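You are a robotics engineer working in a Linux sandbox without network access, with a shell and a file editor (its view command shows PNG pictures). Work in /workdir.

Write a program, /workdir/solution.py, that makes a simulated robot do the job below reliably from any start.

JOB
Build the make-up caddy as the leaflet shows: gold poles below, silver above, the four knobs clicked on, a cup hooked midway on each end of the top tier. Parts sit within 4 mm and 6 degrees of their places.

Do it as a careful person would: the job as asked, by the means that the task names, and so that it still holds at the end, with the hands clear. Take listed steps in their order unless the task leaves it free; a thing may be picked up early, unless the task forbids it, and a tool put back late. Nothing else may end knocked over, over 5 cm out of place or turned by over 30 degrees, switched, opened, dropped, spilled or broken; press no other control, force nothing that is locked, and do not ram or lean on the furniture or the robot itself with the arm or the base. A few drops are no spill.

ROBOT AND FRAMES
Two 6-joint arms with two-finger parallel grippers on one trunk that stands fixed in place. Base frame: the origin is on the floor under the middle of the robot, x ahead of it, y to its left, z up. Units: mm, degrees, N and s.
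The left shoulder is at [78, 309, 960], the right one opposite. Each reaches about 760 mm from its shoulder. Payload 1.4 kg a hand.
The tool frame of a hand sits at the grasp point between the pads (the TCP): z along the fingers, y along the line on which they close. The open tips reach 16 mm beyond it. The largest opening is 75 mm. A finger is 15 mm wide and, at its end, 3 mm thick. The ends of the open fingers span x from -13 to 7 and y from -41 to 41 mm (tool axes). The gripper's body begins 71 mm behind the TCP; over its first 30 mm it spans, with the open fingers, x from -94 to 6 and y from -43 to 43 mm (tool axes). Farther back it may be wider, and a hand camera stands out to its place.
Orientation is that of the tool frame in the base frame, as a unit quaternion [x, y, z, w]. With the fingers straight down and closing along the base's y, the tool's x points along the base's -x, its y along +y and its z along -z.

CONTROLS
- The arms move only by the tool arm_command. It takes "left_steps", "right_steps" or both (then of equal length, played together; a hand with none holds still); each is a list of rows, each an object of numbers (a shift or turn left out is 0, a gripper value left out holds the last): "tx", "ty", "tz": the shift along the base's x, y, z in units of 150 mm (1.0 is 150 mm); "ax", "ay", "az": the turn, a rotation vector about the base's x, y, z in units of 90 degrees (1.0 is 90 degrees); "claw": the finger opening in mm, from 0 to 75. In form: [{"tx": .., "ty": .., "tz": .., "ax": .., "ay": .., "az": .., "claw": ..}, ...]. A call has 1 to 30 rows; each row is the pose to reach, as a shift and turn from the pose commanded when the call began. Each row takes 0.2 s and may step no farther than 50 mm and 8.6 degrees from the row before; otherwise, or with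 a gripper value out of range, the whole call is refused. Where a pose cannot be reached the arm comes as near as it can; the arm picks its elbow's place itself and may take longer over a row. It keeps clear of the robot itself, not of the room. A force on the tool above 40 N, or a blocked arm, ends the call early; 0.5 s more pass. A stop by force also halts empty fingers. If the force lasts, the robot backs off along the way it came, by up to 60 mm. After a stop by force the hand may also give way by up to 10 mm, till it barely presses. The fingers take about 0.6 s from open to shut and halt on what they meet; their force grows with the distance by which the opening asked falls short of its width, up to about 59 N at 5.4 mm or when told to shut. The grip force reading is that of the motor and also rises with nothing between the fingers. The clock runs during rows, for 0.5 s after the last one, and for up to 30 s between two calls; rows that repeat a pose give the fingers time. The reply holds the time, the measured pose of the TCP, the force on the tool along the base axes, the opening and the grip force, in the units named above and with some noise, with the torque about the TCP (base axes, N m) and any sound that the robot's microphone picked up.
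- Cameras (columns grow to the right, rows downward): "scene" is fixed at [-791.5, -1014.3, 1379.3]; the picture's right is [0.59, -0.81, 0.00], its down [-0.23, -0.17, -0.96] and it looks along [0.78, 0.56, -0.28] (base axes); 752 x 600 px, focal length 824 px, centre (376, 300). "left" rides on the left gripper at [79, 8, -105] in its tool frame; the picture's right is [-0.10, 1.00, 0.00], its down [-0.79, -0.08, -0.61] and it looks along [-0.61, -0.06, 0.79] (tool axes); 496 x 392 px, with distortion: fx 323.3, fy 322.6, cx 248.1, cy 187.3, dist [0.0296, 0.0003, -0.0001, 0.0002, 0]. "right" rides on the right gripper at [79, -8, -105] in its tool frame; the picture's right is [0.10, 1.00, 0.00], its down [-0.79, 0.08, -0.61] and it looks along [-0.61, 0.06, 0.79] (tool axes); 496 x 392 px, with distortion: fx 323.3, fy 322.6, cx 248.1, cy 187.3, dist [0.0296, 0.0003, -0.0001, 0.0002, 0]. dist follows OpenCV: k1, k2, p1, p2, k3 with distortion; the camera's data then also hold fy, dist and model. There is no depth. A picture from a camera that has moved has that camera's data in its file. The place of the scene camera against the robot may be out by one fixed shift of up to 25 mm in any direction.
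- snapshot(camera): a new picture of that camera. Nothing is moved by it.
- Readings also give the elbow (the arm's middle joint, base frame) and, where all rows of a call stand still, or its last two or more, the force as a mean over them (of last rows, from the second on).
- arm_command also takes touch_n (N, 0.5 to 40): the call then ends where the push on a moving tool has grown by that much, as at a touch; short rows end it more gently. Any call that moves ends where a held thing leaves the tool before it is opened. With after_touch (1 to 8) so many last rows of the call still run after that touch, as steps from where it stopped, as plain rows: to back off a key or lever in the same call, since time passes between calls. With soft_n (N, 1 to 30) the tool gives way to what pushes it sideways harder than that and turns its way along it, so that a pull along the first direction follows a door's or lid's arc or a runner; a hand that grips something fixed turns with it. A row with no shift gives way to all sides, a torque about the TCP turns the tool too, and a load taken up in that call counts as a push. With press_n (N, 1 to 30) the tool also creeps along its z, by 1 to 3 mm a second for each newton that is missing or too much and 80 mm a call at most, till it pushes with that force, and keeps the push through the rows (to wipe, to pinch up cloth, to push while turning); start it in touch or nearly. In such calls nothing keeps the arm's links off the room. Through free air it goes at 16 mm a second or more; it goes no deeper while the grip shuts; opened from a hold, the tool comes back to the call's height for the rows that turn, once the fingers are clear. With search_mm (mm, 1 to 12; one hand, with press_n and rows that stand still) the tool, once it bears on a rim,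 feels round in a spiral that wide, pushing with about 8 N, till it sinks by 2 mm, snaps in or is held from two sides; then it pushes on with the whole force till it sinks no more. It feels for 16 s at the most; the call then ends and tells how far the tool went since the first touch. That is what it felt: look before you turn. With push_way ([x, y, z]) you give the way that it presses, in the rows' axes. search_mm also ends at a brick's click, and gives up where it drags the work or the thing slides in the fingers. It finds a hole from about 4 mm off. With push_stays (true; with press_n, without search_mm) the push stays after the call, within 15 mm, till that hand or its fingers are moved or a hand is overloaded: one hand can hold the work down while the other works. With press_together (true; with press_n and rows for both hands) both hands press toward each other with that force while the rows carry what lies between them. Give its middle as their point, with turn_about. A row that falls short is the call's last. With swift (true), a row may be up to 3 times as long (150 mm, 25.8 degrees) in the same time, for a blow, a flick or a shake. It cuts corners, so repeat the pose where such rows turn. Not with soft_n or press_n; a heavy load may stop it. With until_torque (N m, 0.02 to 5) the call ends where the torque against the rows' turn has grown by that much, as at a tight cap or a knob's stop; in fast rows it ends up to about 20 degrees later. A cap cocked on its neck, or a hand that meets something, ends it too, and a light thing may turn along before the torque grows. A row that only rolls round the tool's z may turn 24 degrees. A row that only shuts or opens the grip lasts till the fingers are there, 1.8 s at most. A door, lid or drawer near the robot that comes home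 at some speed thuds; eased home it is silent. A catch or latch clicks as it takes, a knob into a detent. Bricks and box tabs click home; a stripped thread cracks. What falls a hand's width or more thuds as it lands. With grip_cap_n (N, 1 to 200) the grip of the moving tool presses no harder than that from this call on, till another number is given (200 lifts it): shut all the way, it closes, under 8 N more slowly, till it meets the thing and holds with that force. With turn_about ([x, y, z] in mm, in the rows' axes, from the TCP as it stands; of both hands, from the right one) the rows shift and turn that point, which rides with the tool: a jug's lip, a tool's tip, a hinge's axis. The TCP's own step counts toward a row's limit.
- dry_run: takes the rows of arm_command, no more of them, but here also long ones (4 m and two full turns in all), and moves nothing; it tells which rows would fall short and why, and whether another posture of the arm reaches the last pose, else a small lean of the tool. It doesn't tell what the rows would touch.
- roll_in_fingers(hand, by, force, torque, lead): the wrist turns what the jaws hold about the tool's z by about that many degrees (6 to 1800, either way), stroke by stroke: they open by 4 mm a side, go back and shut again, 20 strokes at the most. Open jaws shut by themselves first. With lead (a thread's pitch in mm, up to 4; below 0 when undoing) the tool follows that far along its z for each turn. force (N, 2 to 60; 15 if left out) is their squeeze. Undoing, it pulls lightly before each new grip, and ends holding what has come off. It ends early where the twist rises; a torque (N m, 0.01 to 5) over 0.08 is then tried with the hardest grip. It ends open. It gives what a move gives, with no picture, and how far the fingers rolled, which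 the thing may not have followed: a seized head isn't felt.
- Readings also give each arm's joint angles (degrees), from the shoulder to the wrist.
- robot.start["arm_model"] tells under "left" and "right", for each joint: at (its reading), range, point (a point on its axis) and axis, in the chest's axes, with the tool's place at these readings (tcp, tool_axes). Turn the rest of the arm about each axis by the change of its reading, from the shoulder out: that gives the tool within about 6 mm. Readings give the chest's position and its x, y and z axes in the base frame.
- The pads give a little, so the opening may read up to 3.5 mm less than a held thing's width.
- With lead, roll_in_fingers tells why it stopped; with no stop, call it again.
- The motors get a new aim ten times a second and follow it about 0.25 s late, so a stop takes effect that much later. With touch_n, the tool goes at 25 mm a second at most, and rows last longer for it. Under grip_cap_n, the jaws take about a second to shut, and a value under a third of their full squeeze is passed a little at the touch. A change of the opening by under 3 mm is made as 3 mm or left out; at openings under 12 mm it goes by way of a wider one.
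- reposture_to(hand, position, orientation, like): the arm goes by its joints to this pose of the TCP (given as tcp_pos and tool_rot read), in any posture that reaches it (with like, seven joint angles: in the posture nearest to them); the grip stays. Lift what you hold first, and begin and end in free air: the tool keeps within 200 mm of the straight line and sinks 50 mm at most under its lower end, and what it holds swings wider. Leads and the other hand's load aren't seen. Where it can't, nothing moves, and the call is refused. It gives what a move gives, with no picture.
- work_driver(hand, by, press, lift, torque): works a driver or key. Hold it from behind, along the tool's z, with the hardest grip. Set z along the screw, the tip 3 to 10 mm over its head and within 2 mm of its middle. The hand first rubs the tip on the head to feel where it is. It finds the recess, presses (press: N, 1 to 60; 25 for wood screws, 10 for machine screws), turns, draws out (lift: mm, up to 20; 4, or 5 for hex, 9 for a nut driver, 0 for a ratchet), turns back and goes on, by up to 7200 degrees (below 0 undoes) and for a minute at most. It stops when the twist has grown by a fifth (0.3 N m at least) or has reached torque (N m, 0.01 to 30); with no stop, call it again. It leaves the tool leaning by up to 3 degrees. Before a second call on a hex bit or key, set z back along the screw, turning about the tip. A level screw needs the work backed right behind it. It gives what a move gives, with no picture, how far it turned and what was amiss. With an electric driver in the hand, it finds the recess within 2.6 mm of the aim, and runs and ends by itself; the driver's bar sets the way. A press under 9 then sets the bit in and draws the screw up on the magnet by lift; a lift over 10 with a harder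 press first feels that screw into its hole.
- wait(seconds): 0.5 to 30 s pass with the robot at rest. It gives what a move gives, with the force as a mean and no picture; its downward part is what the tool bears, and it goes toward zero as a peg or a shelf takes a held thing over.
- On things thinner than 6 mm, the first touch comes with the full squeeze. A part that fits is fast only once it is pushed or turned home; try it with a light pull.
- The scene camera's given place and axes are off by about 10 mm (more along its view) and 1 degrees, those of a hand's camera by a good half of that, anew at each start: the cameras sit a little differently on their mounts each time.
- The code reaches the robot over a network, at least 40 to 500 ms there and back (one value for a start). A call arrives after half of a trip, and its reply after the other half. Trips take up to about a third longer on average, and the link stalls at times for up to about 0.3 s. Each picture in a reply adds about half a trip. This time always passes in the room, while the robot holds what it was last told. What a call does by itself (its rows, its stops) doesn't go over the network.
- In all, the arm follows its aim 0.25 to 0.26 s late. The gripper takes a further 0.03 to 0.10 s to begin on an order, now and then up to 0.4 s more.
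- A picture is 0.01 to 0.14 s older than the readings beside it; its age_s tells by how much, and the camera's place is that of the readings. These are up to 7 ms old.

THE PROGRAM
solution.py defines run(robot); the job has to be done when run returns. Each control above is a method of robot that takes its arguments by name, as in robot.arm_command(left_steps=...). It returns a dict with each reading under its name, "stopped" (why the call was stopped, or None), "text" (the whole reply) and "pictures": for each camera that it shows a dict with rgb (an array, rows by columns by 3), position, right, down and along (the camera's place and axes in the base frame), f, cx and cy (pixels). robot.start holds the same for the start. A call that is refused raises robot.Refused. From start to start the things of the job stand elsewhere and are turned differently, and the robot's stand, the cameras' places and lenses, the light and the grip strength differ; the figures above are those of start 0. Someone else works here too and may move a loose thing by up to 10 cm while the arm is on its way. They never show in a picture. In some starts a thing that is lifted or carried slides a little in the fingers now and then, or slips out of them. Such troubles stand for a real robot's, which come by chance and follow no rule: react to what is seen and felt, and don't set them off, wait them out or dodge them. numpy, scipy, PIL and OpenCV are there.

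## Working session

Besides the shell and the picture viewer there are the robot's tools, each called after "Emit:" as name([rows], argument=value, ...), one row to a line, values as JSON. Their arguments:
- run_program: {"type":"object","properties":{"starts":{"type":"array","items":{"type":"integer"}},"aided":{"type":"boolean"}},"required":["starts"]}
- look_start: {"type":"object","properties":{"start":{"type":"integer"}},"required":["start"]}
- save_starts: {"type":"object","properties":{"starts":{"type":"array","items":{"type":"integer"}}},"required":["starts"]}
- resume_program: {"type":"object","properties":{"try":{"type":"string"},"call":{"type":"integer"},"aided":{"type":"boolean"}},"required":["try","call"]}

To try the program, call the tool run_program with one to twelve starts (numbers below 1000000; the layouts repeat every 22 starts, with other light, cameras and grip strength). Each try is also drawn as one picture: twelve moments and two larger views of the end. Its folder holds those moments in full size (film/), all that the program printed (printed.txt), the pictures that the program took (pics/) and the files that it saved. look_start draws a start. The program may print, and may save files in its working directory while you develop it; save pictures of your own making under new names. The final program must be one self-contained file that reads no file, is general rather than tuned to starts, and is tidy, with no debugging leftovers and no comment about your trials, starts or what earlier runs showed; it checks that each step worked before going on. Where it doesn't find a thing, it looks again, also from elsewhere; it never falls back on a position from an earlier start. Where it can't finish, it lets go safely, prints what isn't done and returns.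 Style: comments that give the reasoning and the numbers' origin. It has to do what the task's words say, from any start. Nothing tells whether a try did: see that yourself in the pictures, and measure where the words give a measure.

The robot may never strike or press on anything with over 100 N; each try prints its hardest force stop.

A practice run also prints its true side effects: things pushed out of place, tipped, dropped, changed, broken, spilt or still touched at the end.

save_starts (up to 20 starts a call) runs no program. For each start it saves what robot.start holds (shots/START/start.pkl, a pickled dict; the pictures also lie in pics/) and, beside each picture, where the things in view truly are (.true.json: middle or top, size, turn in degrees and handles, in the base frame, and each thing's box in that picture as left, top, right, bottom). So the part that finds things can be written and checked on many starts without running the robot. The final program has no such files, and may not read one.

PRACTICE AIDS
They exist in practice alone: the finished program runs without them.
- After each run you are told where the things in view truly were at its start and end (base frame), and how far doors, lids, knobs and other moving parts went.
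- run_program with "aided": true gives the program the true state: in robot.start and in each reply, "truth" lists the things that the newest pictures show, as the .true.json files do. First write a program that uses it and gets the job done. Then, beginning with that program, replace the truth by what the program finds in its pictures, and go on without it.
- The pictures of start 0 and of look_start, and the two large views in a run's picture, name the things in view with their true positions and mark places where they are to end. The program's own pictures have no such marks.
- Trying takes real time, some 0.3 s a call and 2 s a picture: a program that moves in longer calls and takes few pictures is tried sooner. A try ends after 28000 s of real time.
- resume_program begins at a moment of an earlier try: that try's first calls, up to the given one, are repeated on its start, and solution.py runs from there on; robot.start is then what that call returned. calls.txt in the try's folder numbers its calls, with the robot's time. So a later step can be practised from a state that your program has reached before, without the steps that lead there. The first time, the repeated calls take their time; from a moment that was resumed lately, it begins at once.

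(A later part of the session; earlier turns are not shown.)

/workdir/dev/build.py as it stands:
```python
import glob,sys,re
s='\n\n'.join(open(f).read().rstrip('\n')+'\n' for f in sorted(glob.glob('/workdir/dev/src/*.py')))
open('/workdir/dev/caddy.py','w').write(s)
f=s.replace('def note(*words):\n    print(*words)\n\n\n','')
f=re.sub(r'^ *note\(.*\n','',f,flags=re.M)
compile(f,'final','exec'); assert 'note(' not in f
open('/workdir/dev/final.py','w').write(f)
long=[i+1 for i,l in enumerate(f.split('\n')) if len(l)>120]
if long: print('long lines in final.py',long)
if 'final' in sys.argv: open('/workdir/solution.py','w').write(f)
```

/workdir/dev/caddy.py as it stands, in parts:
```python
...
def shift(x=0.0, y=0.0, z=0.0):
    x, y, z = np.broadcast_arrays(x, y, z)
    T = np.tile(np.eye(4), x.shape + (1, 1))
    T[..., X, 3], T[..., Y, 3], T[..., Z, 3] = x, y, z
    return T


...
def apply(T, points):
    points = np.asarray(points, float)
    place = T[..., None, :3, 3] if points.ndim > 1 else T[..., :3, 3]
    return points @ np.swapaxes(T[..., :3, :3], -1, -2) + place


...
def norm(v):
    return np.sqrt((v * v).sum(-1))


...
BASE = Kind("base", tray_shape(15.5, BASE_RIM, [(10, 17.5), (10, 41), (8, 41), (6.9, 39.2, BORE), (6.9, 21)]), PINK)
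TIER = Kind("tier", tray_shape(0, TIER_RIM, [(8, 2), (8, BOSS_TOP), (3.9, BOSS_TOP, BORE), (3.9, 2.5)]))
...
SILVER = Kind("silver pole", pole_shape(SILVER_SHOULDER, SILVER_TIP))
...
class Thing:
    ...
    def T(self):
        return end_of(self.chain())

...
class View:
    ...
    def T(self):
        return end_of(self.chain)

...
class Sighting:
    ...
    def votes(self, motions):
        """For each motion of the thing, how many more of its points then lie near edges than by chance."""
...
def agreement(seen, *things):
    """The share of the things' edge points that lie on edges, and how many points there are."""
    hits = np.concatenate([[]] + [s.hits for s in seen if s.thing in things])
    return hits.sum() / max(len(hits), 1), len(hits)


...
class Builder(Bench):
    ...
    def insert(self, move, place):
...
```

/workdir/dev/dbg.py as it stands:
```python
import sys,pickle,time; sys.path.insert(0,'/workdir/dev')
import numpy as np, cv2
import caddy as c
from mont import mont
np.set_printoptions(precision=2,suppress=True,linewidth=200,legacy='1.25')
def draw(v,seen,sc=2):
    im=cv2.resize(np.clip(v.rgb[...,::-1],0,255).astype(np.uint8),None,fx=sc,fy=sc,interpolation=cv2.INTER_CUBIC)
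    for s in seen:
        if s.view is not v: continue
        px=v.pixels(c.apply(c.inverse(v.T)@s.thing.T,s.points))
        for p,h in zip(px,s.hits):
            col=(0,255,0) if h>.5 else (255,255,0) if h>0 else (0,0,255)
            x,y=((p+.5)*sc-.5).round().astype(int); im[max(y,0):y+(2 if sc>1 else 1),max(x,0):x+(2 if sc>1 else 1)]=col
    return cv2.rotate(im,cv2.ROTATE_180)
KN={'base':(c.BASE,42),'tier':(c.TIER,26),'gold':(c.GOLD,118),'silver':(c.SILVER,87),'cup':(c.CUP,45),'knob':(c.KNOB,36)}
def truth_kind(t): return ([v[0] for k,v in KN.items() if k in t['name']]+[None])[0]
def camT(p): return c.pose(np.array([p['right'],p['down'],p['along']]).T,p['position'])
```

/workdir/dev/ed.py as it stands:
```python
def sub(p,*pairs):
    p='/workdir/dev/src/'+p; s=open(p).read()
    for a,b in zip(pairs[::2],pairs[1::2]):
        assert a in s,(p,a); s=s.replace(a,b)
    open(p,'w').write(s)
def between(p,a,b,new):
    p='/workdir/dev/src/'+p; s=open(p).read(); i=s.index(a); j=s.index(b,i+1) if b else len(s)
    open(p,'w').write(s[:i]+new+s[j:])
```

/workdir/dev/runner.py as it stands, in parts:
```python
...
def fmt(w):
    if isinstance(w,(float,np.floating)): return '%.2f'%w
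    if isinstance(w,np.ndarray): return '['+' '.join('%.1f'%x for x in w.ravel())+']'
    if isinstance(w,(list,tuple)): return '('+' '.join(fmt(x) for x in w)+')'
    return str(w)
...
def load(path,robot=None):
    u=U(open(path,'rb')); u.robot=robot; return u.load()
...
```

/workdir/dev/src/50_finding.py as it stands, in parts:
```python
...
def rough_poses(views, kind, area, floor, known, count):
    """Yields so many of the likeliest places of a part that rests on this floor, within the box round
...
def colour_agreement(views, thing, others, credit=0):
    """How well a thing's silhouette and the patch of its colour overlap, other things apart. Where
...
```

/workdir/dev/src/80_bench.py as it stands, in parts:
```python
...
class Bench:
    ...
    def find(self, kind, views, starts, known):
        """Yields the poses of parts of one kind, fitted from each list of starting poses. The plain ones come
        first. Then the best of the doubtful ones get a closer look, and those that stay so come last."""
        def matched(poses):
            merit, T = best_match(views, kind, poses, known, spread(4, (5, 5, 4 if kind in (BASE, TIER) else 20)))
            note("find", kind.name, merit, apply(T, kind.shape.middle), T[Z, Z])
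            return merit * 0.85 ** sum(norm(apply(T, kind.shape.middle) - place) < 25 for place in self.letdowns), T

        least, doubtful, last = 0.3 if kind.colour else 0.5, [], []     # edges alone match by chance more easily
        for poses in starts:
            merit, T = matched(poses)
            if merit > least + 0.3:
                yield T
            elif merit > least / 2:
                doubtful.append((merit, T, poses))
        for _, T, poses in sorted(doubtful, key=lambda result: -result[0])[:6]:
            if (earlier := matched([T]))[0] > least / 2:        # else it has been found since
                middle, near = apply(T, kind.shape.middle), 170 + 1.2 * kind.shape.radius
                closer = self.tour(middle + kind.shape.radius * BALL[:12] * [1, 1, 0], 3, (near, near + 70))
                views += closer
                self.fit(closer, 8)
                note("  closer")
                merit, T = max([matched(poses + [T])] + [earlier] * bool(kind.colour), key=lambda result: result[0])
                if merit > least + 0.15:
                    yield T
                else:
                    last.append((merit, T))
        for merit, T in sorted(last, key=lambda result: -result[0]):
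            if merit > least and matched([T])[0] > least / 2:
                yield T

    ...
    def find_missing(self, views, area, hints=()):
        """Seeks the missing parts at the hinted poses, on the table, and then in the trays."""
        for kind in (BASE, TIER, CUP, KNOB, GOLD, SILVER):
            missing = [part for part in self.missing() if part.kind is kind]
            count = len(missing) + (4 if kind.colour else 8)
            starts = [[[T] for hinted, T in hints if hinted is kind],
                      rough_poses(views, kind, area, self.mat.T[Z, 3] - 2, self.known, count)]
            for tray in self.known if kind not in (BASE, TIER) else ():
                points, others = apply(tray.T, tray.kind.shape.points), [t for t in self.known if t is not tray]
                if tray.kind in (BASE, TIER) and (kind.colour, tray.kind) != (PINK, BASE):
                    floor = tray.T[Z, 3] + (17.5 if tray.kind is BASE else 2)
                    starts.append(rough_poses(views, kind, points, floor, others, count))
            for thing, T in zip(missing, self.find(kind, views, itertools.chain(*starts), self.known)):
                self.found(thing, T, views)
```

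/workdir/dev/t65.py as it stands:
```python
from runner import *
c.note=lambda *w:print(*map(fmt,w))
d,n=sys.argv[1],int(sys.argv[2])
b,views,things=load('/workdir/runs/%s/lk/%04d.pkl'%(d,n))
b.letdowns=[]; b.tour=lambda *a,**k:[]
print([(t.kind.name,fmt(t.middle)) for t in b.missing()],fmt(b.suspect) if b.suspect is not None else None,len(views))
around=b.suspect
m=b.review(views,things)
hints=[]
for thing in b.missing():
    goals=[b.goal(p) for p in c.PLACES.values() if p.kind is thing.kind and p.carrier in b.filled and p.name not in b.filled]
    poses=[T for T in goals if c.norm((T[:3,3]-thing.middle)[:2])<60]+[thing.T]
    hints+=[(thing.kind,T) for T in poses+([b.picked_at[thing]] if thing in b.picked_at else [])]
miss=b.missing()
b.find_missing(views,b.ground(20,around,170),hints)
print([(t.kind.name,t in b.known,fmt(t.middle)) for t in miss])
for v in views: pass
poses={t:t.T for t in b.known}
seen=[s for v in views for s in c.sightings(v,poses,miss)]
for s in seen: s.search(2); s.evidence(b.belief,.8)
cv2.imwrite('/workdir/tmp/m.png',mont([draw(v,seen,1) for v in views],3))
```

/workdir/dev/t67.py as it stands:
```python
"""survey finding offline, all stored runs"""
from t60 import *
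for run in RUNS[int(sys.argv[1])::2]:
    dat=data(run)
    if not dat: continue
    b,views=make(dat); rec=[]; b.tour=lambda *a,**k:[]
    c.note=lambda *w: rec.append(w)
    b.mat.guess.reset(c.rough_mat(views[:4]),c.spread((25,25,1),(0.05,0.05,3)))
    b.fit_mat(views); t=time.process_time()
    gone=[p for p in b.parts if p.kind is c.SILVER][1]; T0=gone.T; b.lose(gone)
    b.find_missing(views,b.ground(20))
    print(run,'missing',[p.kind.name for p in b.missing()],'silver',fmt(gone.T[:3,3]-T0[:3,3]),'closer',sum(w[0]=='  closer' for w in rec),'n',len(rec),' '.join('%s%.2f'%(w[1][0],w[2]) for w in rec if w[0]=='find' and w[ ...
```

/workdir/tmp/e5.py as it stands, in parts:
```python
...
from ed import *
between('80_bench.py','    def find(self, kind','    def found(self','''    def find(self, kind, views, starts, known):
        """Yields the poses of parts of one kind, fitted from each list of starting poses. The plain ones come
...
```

```bash
cd /workdir; cat > dev/t69.py <<'E'
from runner import *
o=sum((pickle.load(open('/workdir/tmp/t68_%d.pkl'%k,'rb')) for k in (0,1)),[])
def line(f): return ' '.join(map(fmt,[f['tag'][:11],f['j'],f['rank'],'M',M(f),'m',f['m'],'sh',f['share'],'own',f['own'],f['count'],'n',f['n'],'peak',pk(f),'pin',f['pin'],'foot',f['foot'],c.apply(f['T'],c.SILVER.shape.middle),f['T'][2,2]]))
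pk=lambda f:f['v'][0]-max(f['v'][5:7])
for name,M in dict(a=lambda f:f['share']*f['count']/(f['count']+10)*np.interp(pk(f),(0,.12),(.4,1)),b=lambda f:f['share']*f['count']/(f['count']+30)*np.interp(pk(f),(0,.12),(.4,1)),c=lambda f:f['own']*f['count']/(f['count']+30)*np.interp(pk(f),(0,.12),(.4,1))).items():
    print(name,fmt(sorted(M(f) for f in o if f['true'])))
    for f in sorted([f for f in o if not f['true']],key=lambda f:-M(f))[:10]: print(line(f))
print(len(o), set(f['tag'] for f in o))
E
python3 dev/t69.py
```

```text
a (0.72 0.78 0.80 0.80 0.83 0.84 0.84 0.85 0.85 0.86 0.86 0.86 0.87 0.89 0.90 0.90)
017_start38 0 7 M 0.79 m 0.82 sh 0.88 own 0.88 80 n 3 peak 0.13 pin 0.84 foot 1.00 [734.7 -550.3 756.9] -0.04
018_start24 0 6 M 0.70 m 0.29 sh 0.77 own 0.29 132 n 3 peak 0.12 pin 0.68 foot 0.71 [503.1 367.7 758.4] 0.05
018_start28 0 2 M 0.70 m 0.60 sh 0.76 own 0.68 109 n 5 peak 0.14 pin 0.64 foot 0.81 [383.4 -54.0 757.3] 0.07
016_start25 3 0 M 0.66 m 0.31 sh 0.94 own 0.62 90 n 5 peak 0.07 pin 0.74 foot 1.00 [578.5 220.0 766.0] -0.00
016_start23 0 4 M 0.65 m 0.39 sh 0.72 own 0.43 203 n 5 peak 0.11 pin 0.68 foot 0.39 [582.3 263.2 757.8] -0.00
016_start29 3 4 M 0.62 m 0.46 sh 0.81 own 0.79 123 n 6 peak 0.09 pin 0.55 foot 0.67 [504.7 -599.3 767.0] -0.03
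018_start28 2 4 M 0.60 m 0 sh 0.64 own 0.41 165 n 4 peak 0.17 pin 0.47 foot 0.69 [465.5 -95.8 910.5] 1.00
018_start24 0 13 M 0.58 m 0.62 sh 0.68 own 0.65 59 n 3 peak 0.20 pin 0.71 foot 0.74 [206.9 334.5 797.1] 1.00
017_start38 0 13 M 0.57 m 0.68 sh 0.70 own 0.70 164 n 6 peak 0.09 pin 0.76 foot 0.45 [746.9 -307.9 754.7] 0.05
016_start25 3 2 M 0.57 m 0.46 sh 0.69 own 0.49 217 n 5 peak 0.09 pin 0.49 foot 0.59 [609.3 315.9 757.8] -0.00
b (0.68 0.74 0.75 0.75 0.76 0.79 0.79 0.80 0.80 0.80 0.81 0.81 0.83 0.83 0.84 0.85)
017_start38 0 7 M 0.64 m 0.82 sh 0.88 own 0.88 80 n 3 peak 0.13 pin 0.84 foot 1.00 [734.7 -550.3 756.9] -0.04
018_start24 0 6 M 0.62 m 0.29 sh 0.77 own 0.29 132 n 3 peak 0.12 pin 0.68 foot 0.71 [503.1 367.7 758.4] 0.05
018_start28 0 2 M 0.60 m 0.60 sh 0.76 own 0.68 109 n 5 peak 0.14 pin 0.64 foot 0.81 [383.4 -54.0 757.3] 0.07
016_start23 0 4 M 0.59 m 0.39 sh 0.72 own 0.43 203 n 5 peak 0.11 pin 0.68 foot 0.39 [582.3 263.2 757.8] -0.00
016_start25 3 0 M 0.55 m 0.31 sh 0.94 own 0.62 90 n 5 peak 0.07 pin 0.74 foot 1.00 [578.5 220.0 766.0] -0.00
018_start28 2 4 M 0.54 m 0 sh 0.64 own 0.41 165 n 4 peak 0.17 pin 0.47 foot 0.69 [465.5 -95.8 910.5] 1.00
016_start29 3 4 M 0.54 m 0.46 sh 0.81 own 0.79 123 n 6 peak 0.09 pin 0.55 foot 0.67 [504.7 -599.3 767.0] -0.03
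016_start25 3 2 M 0.52 m 0.46 sh 0.69 own 0.49 217 n 5 peak 0.09 pin 0.49 foot 0.59 [609.3 315.9 757.8] -0.00
017_start38 0 13 M 0.51 m 0.68 sh 0.70 own 0.70 164 n 6 peak 0.09 pin 0.76 foot 0.45 [746.9 -307.9 754.7] 0.05
016_start23 2 1 M 0.50 m 0.17 sh 0.81 own 0.28 220 n 6 peak 0.06 pin 0.77 foot 0.66 [472.9 -405.8 764.0] -0.02
c (0.58 0.62 0.63 0.63 0.66 0.67 0.69 0.71 0.71 0.72 0.72 0.72 0.73 0.74 0.76 0.76)
017_start38 0 7 M 0.64 m 0.82 sh 0.88 own 0.88 80 n 3 peak 0.13 pin 0.84 foot 1.00 [734.7 -550.3 756.9] -0.04
018_start28 0 2 M 0.53 m 0.60 sh 0.76 own 0.68 109 n 5 peak 0.14 pin 0.64 foot 0.81 [383.4 -54.0 757.3] 0.07
016_start29 3 4 M 0.52 m 0.46 sh 0.81 own 0.79 123 n 6 peak 0.09 pin 0.55 foot 0.67 [504.7 -599.3 767.0] -0.03
017_start38 0 13 M 0.51 m 0.68 sh 0.70 own 0.70 164 n 6 peak 0.09 pin 0.76 foot 0.45 [746.9 -307.9 754.7] 0.05
016_start25 0 13 M 0.45 m 0.63 sh 0.64 own 0.64 285 n 8 peak 0.08 pin 0.73 foot 0.45 [809.7 -233.2 756.6] -0.03
016_start25 0 10 M 0.45 m 0.76 sh 0.84 own 0.84 164 n 6 peak 0.05 pin 0.73 foot 0.77 [815.9 -123.6 761.5] 0.02
016_start32 3 3 M 0.43 m 0.40 sh 0.78 own 0.74 146 n 5 peak 0.06 pin 0.69 foot 0.39 [529.4 91.0 760.6] -0.05
018_start24 0 13 M 0.43 m 0.62 sh 0.68 own 0.65 59 n 3 peak 0.20 pin 0.71 foot 0.74 [206.9 334.5 797.1] 1.00
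016_start23 0 3 M 0.43 m 0.65 sh 0.68 own 0.68 173 n 5 peak 0.07 pin 0.59 foot 0.70 [734.3 -415.8 756.0] -0.05
017_start38 0 9 M 0.43 m 0.68 sh 0.76 own 0.76 214 n 7 peak 0.05 pin 0.73 foot 0.60 [746.2 -244.6 755.1] -0.01
248 {'016_start5', '016_start32', '018_start24', '016_start23', '016_start29', '018_start28/lk/0672', '016_start25', '017_start38', '015_start4/lk/0487'}
```

```bash
cd /workdir; cat > tmp/e7.py <<'E'
import sys; sys.path.insert(0,'/workdir/dev')
from ed import *
between('50_finding.py','    for s in seen if kind is SILVER','def best_match','''    share, count = agreement(seen, thing)
    if kind is SILVER and seen:
        # Any two long edges fit its sides, but they do so 20 mm farther on as well. A pole loses 0.12 or more there.
        here, *farther = sum(s.votes(shift(*np.outer(thing.T[:3, Z], (0, -20, 20)))) for s in seen) / count
        share *= np.interp(here - max(farther), (0, 0.12), (0.4, 1))
    for other in known:         # two things cannot be in one place, though a small one can lie in a tray
        sizes = kind.shape.radius, other.kind.shape.radius
        apart = min(0.6 * min(sizes), 70 if kind in (BASE, TIER) else 20)
        if sizes[1] < 1.5 * sizes[0] and norm(thing.middle - other.middle) < apart:
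            return 0, thing.T
    return share * count / (count + (10 if kind.colour else 30)) * colour_agreement(views, thing, known), thing.T


''')
E
python3 tmp/e7.py; python3 dev/build.py; python3 dev/t65.py 018_start28 672 | tail -n +16 | awk '$4>0.4'; python3 dev/t65.py 015_start4 487 | tail -n +14 | awk '$4>0.4'
sed -i 's/\[int(sys.argv\[1\])::2\]/[int(sys.argv[1])::3]/; s/T0=gone.T; b.lose(gone)/T0=gone.T; b.lose(gone); b.known=[x for x in b.known if not(x.kind is c.PEG and c.norm((x.middle-gone.middle)[:2])<5)]/' dev/t67.py
(timeout 480 python3 dev/t67.py 2 > tmp/t67_0.txt 2>&1 &); timeout 480 python3 dev/t67.py 1 > tmp/t67_1.txt 2>&1; cat tmp/t67_0.txt tmp/t67_1.txt
```

```text
find cup 0.80 [413.2 -301.9 776.8] 1.00
find silver pole 0.74 [382.9 -243.0 798.1] 1.00
find silver pole 0.63 [383.5 -53.6 757.2] 0.05
find silver pole 0.48 [377.5 -56.1 872.4] -0.03
find silver pole 0.75 [382.9 -243.0 798.1] 1.00
find silver pole 0.75 [382.9 -243.0 798.1] 1.00
  review cup 0.77 None
  review knob 0.76 None
find cup 0.61 [393.0 -360.4 773.2] 1.00
find silver pole 0.64 [440.4 -438.5 755.8] 0.13
find silver pole 0.57 [618.1 -416.8 760.8] -0.04
find silver pole 0.49 [548.8 -255.5 756.8] -0.03
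find silver pole 0.59 [440.4 -437.8 756.0] 0.13
find silver pole 0.64 [440.4 -438.5 755.8] 0.13
find silver pole 0.57 [617.1 -416.9 760.7] -0.03
find silver pole 0.57 [617.1 -416.9 760.7] -0.03
find silver pole 0.53 [546.0 -254.8 758.0] -0.06
find silver pole 0.53 [546.0 -254.8 758.0] -0.06
find silver pole 0.44 [387.5 -405.1 757.5] 0.02
find silver pole 0.44 [387.5 -405.1 757.5] 0.02
find silver pole 0.59 [440.4 -437.8 756.0] 0.13
016_start15 missing [] silver [-0.3 0.2 0.3] closer 3 n 63 b0.84 t0.76 t0.71 t0.38 t0.39 t0.37 t0.76 t0.76 t0.72 t0.72 c0.71 c0.69 k0.72 k0.62 k0.73 k0.65 s0.35 s0.35 s0.77 s0.44 s0.30 s0.39 s0.34 s0.37 s0.41 s0.47 s0.30 s0.46 s0.35 s0.41 s0.32 s0.54 s0.39 s0.48 s0.51 s0.43 s0.44 s0.75 s0.77 75 s
016_start26 missing [] silver [38.3 517.0 11.3] closer 6 n 65 b0.90 t0.80 t0.89 c0.74 c0.80 k0.69 k0.67 k0.60 k0.70 s0.36 s0.32 s0.47 s0.30 s0.35 s0.37 s0.38 s0.37 s0.40 s0.38 s0.39 s0.32 s0.35 s0.32 s0.53 s0.48 s0.34 s0.34 s0.31 s0.36 s0.35 s0.41 s0.39 s0.39 s0.53 s0.43 s0.48 s0.49 s0.49 s0.48 s0.52 s0.35 s0.40 s0.39 s0.39 s0.39 76 s
016_start34 missing [] silver [0.1 -0.1 0.4] closer 1 n 19 b0.85 t0.88 t0.84 c0.78 c0.70 k0.69 k0.68 k0.69 k0.59 k0.60 k0.60 k0.60 s0.85 45 s
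017_start48 missing [] silver [-0.3 0.0 0.3] closer 1 n 53 b0.89 t0.90 t0.90 c0.73 c0.77 k0.66 k0.65 k0.37 k0.66 k0.72 s0.37 s0.40 s0.35 s0.78 s0.34 s0.56 s0.30 s0.35 s0.39 s0.32 s0.53 s0.35 s0.40 s0.41 s0.79 s0.79 67 s
018_start28 missing [] silver [-0.6 -0.3 0.4] closer 2 n 60 b0.88 t0.77 t0.83 t0.31 t0.77 t0.77 c0.75 c0.81 k0.64 k0.69 k0.63 k0.64 s0.41 s0.38 s0.79 s0.37 s0.35 s0.33 s0.45 s0.35 s0.40 s0.36 s0.35 s0.33 s0.31 s0.31 s0.39 s0.34 s0.47 s0.79 s0.79 75 s
016_start25 missing [] silver [-0.2 -0.2 0.3] closer 0 n 12 b0.87 t0.87 t0.81 c0.71 c0.70 k0.71 k0.66 k0.71 k0.68 s0.84 46 s
016_start32 missing [] silver [-0.0 0.2 0.2] closer 1 n 49 b0.84 t0.83 t0.87 c0.81 c0.74 k0.64 k0.65 k0.67 k0.60 s0.33 s0.31 s0.44 s0.78 s0.38 s0.38 s0.39 s0.30 s0.35 s0.39 s0.30 s0.38 s0.38 s0.37 s0.36 s0.34 s0.33 s0.32 s0.79 s0.79 69 s
017_start38 missing [] silver [0.2 0.0 0.3] closer 1 n 22 b0.85 t0.87 t0.85 c0.73 c0.76 k0.62 k0.70 k0.58 k0.77 k0.58 k0.58 s0.52 s0.47 s0.81 48 s
018_start24 missing [] silver [157.8 613.0 2.7] closer 7 n 72 b0.89 t0.86 t0.87 c0.71 c0.71 k0.70 k0.69 k0.56 k0.66 k0.41 k0.55 k0.55 s0.37 s0.33 s0.41 s0.55 s0.41 s0.52 s0.43 s0.37 s0.44 s0.34 s0.32 s0.39 s0.37 s0.40 s0.42 s0.30 s0.36 s0.36 s0.36 s0.46 s0.43 s0.44 s0.55 s0.52 s0.52 s0.44 s0.46 s0.44 s0.44 s0.40 s0.43 s0.43 s0.43 s0.44 71 s
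018_start31 missing [] silver [0.5 -0.2 0.3] closer 2 n 62 b0.85 t0.81 t0.70 t0.69 t0.70 c0.78 c0.69 k0.58 k0.64 k0.64 k0.68 k0.62 s0.75 s0.31 s0.32 s0.32 s0.61 s0.40 s0.33 s0.33 s0.33 s0.36 s0.36 s0.53 s0.36 s0.33 s0.32 s0.32 s0.76 s0.76 81 s
018_start39 missing [] silver [-0.6 -0.5 0.7] closer 0 n 15 b0.87 t0.83 t0.84 c0.76 c0.73 k0.65 k0.70 k0.63 k0.72 s0.37 s0.36 s0.82 45 s
```

```bash
cd /workdir; cat > tmp/e8.py <<'E'
import sys; sys.path.insert(0,'/workdir/dev')
from ed import *
sub('50_finding.py','(10 if kind.colour else 30)','(30 if kind is SILVER else 10)')
sub('80_bench.py','''        least, doubtful, last = 0.3 if kind.colour else 0.5, [], []     # edges alone match by chance more easily
''','''        # Edges alone match by chance more easily than with a colour, most so those of a slim pole.
        (least, plain), doubtful, last = {SILVER: (0.5, 0.8), TIER: (0.5, 0.7)}.get(kind, (0.3, 0.6)), [], []
''','merit > least + 0.3:','merit > plain:','merit > least + 0.15:','merit > (least + plain) / 2:',
'count = len(missing) + (4 if kind.colour else 8)','count = len(missing) + {SILVER: 15, TIER: 6}.get(kind, 4)',
'rough_poses(views, kind, points, floor, others, count)','rough_poses(views, kind, points, floor, others, len(missing) + 4)')
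E
python3 tmp/e8.py; python3 dev/build.py
(timeout 575 python3 dev/sim.py 3 drop@carry-silver2 drop@carry-tier3 > tmp/sim_a.txt 2>&1 &); timeout 575 python3 dev/sim.py 7 drop@carry-gold3 slide@grip-knob3 vanish@carry-silver6 > tmp/sim_b.txt 2>&1; cat tmp/sim_a.txt tmp/sim_b.txt; grep -h "TROUBLE\|FAULT\|Error" tmp/sim_3/log.txt tmp/sim_7/log.txt; tail -n 2 tmp/sim_3/log.txt tmp/sim_7/log.txt
```

```text
FAULT drop@carry-gold3
FAULT slide@grip-knob3
filled 17 {'gold pole 4': 1} t 1315
placed 16 held []
425 593 FAULT drop@carry-silver2
426 597 TROUBLE silver pole 2 the silver pole slipped out of the left hand
245 324 FAULT drop@carry-gold3
246 328 TROUBLE gold pole 4 the gold pole slipped out of the right hand
752 1032 FAULT slide@grip-knob3
==> tmp/sim_3/log.txt <==
627 900     look ((silver pole 0.90) (tier 0.95))
627 900   hover [0.5 -0.0 0.2 0.0 0.1 -0.0]

==> tmp/sim_7/log.txt <==
953 1310 done leaving cpu 260.02 rss 408
956 1315 done leaving cpu 260.05 rss 408
```

```bash
cd /workdir; grep -A60 "TROUBLE" tmp/sim_3/log.txt | grep -v "merit\|review" | awk '!/find/ || $6>0.4' | cut -c1-140 | head -30; grep "done" tmp/sim_3/log.txt | tail -8; cat solution.py
```

```text
426 597 TROUBLE silver pole 2 the silver pole slipped out of the left hand
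427 597 done silver pole 2 cpu 137.79 rss 373
446 626 find cup 0.73 [616.1 130.6 776.6] 1.00
446 626 find silver pole 0.58 [491.3 -25.3 871.0] -0.03
446 626 find silver pole 0.47 [491.7 -25.9 870.9] -0.01
457 644   closer
466 657   closer
466 657 find silver pole 0.43 [622.5 148.4 758.7] -0.04
475 671   closer
261 368 done gold pole 3 cpu 87.71 rss 373
312 442 done gold pole 4 cpu 95.50 rss 373
357 500 done lower tier cpu 104.59 rss 373
400 555 done silver pole 1 cpu 112.81 rss 373
427 597 done silver pole 2 cpu 137.79 rss 373
559 797 done silver pole 2 cpu 238.34 rss 442
604 864 done silver pole 3 cpu 252.19 rss 442
647 924 done silver pole 4 cpu 262.63 rss 442
import sys; sys.path.insert(0,'/workdir/dev')
from runner import *
def run(robot): whole(robot,max_t=1950,max_stops=4)
```

```bash
cd /workdir; grep -A260 "TROUBLE" tmp/sim_3/log.txt | grep -v "merit\|review" | awk '!/find/ || $6>0.4' | cut -c1-140 | sed -n '9,40p'
```

```text
475 671   closer
511 727 find cup 0.74 [441.8 -169.0 777.0] 1.00
511 727 find cup 0.73 [616.2 130.5 776.6] 1.00
511 727 find silver pole 0.88 [381.7 -174.5 761.5] 0.00
511 727 == silver pole 2
511 727  direct (0.77 7.16 0.27) left
515 736     look ((silver pole 0.93))
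515 736   pick silver pole [-0.1 0.3 0.1 -0.0 0.0 -0.0]
520 742     look ((silver pole 0.94))
520 742   pick silver pole [-0.2 0.2 0.2 -0.0 0.0 -0.0]
523 746   at [0.6 0.2 -0.5 0.0 -0.0 -0.0] [0.0 0.0 0.0]
524 748   width 13.14 14.00
526 751     look ((silver pole 0.91))
526 751   held [-0.0 -0.1 0.6 0.0 0.8 0.0] 13.14
526 751   watch -0.25 226 [-91.0 -192.4 103.1] False
529 756     kept base 0.89 160 0.89 160 0.85 0.00
529 756     look ((tier 0.82))
535 767     look ((silver pole 0.88) (tier 0.94))
535 767   hover [-0.0 -0.1 0.5 0.1 0.9 0.1]
540 774     look ((silver pole 0.88) (tier 0.94))
540 774     watched 0.00 0.00
540 774   watch -0.06 231 [-180.5 -149.2 133.3] False
544 780     look ((silver pole 0.91) (tier 0.87))
544 780     watched 37.00 109.00
544 780   gap 12 [-0.2 -0.5 29.5 -0.3 -0.1 -0.0] [0.2 -0.7 0.1 -0.4 -0.1 -0.0]
548 784     look ((silver pole 0.91) (tier 0.88))
548 784     watched 36.00 107.00
548 784   gap 3 [-0.3 0.6 19.4 -0.0 0.0 -0.0] [-0.0 -0.1 -0.0 -0.0 0.0 -0.0]
549 785   push [-0.0 0.5 -4.8 0.0 0.0 0.0] 942.92 [0.0 0.0 0.0] 0.25 
550 787   push [0.7 -0.1 -5.2 -0.0 0.0 0.0] 937.76 [0.0 0.0 0.0] 0.08 
551 788   push [-0.3 -0.7 -5.1 -0.0 0.0 0.0] 932.69 [0.0 0.0 0.0] -0.00 
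552 789   push [0.2 0.0 -4.5 -0.0 0.0 0.0] 928.14 [0.0 0.0 0.0] 0.44 
```

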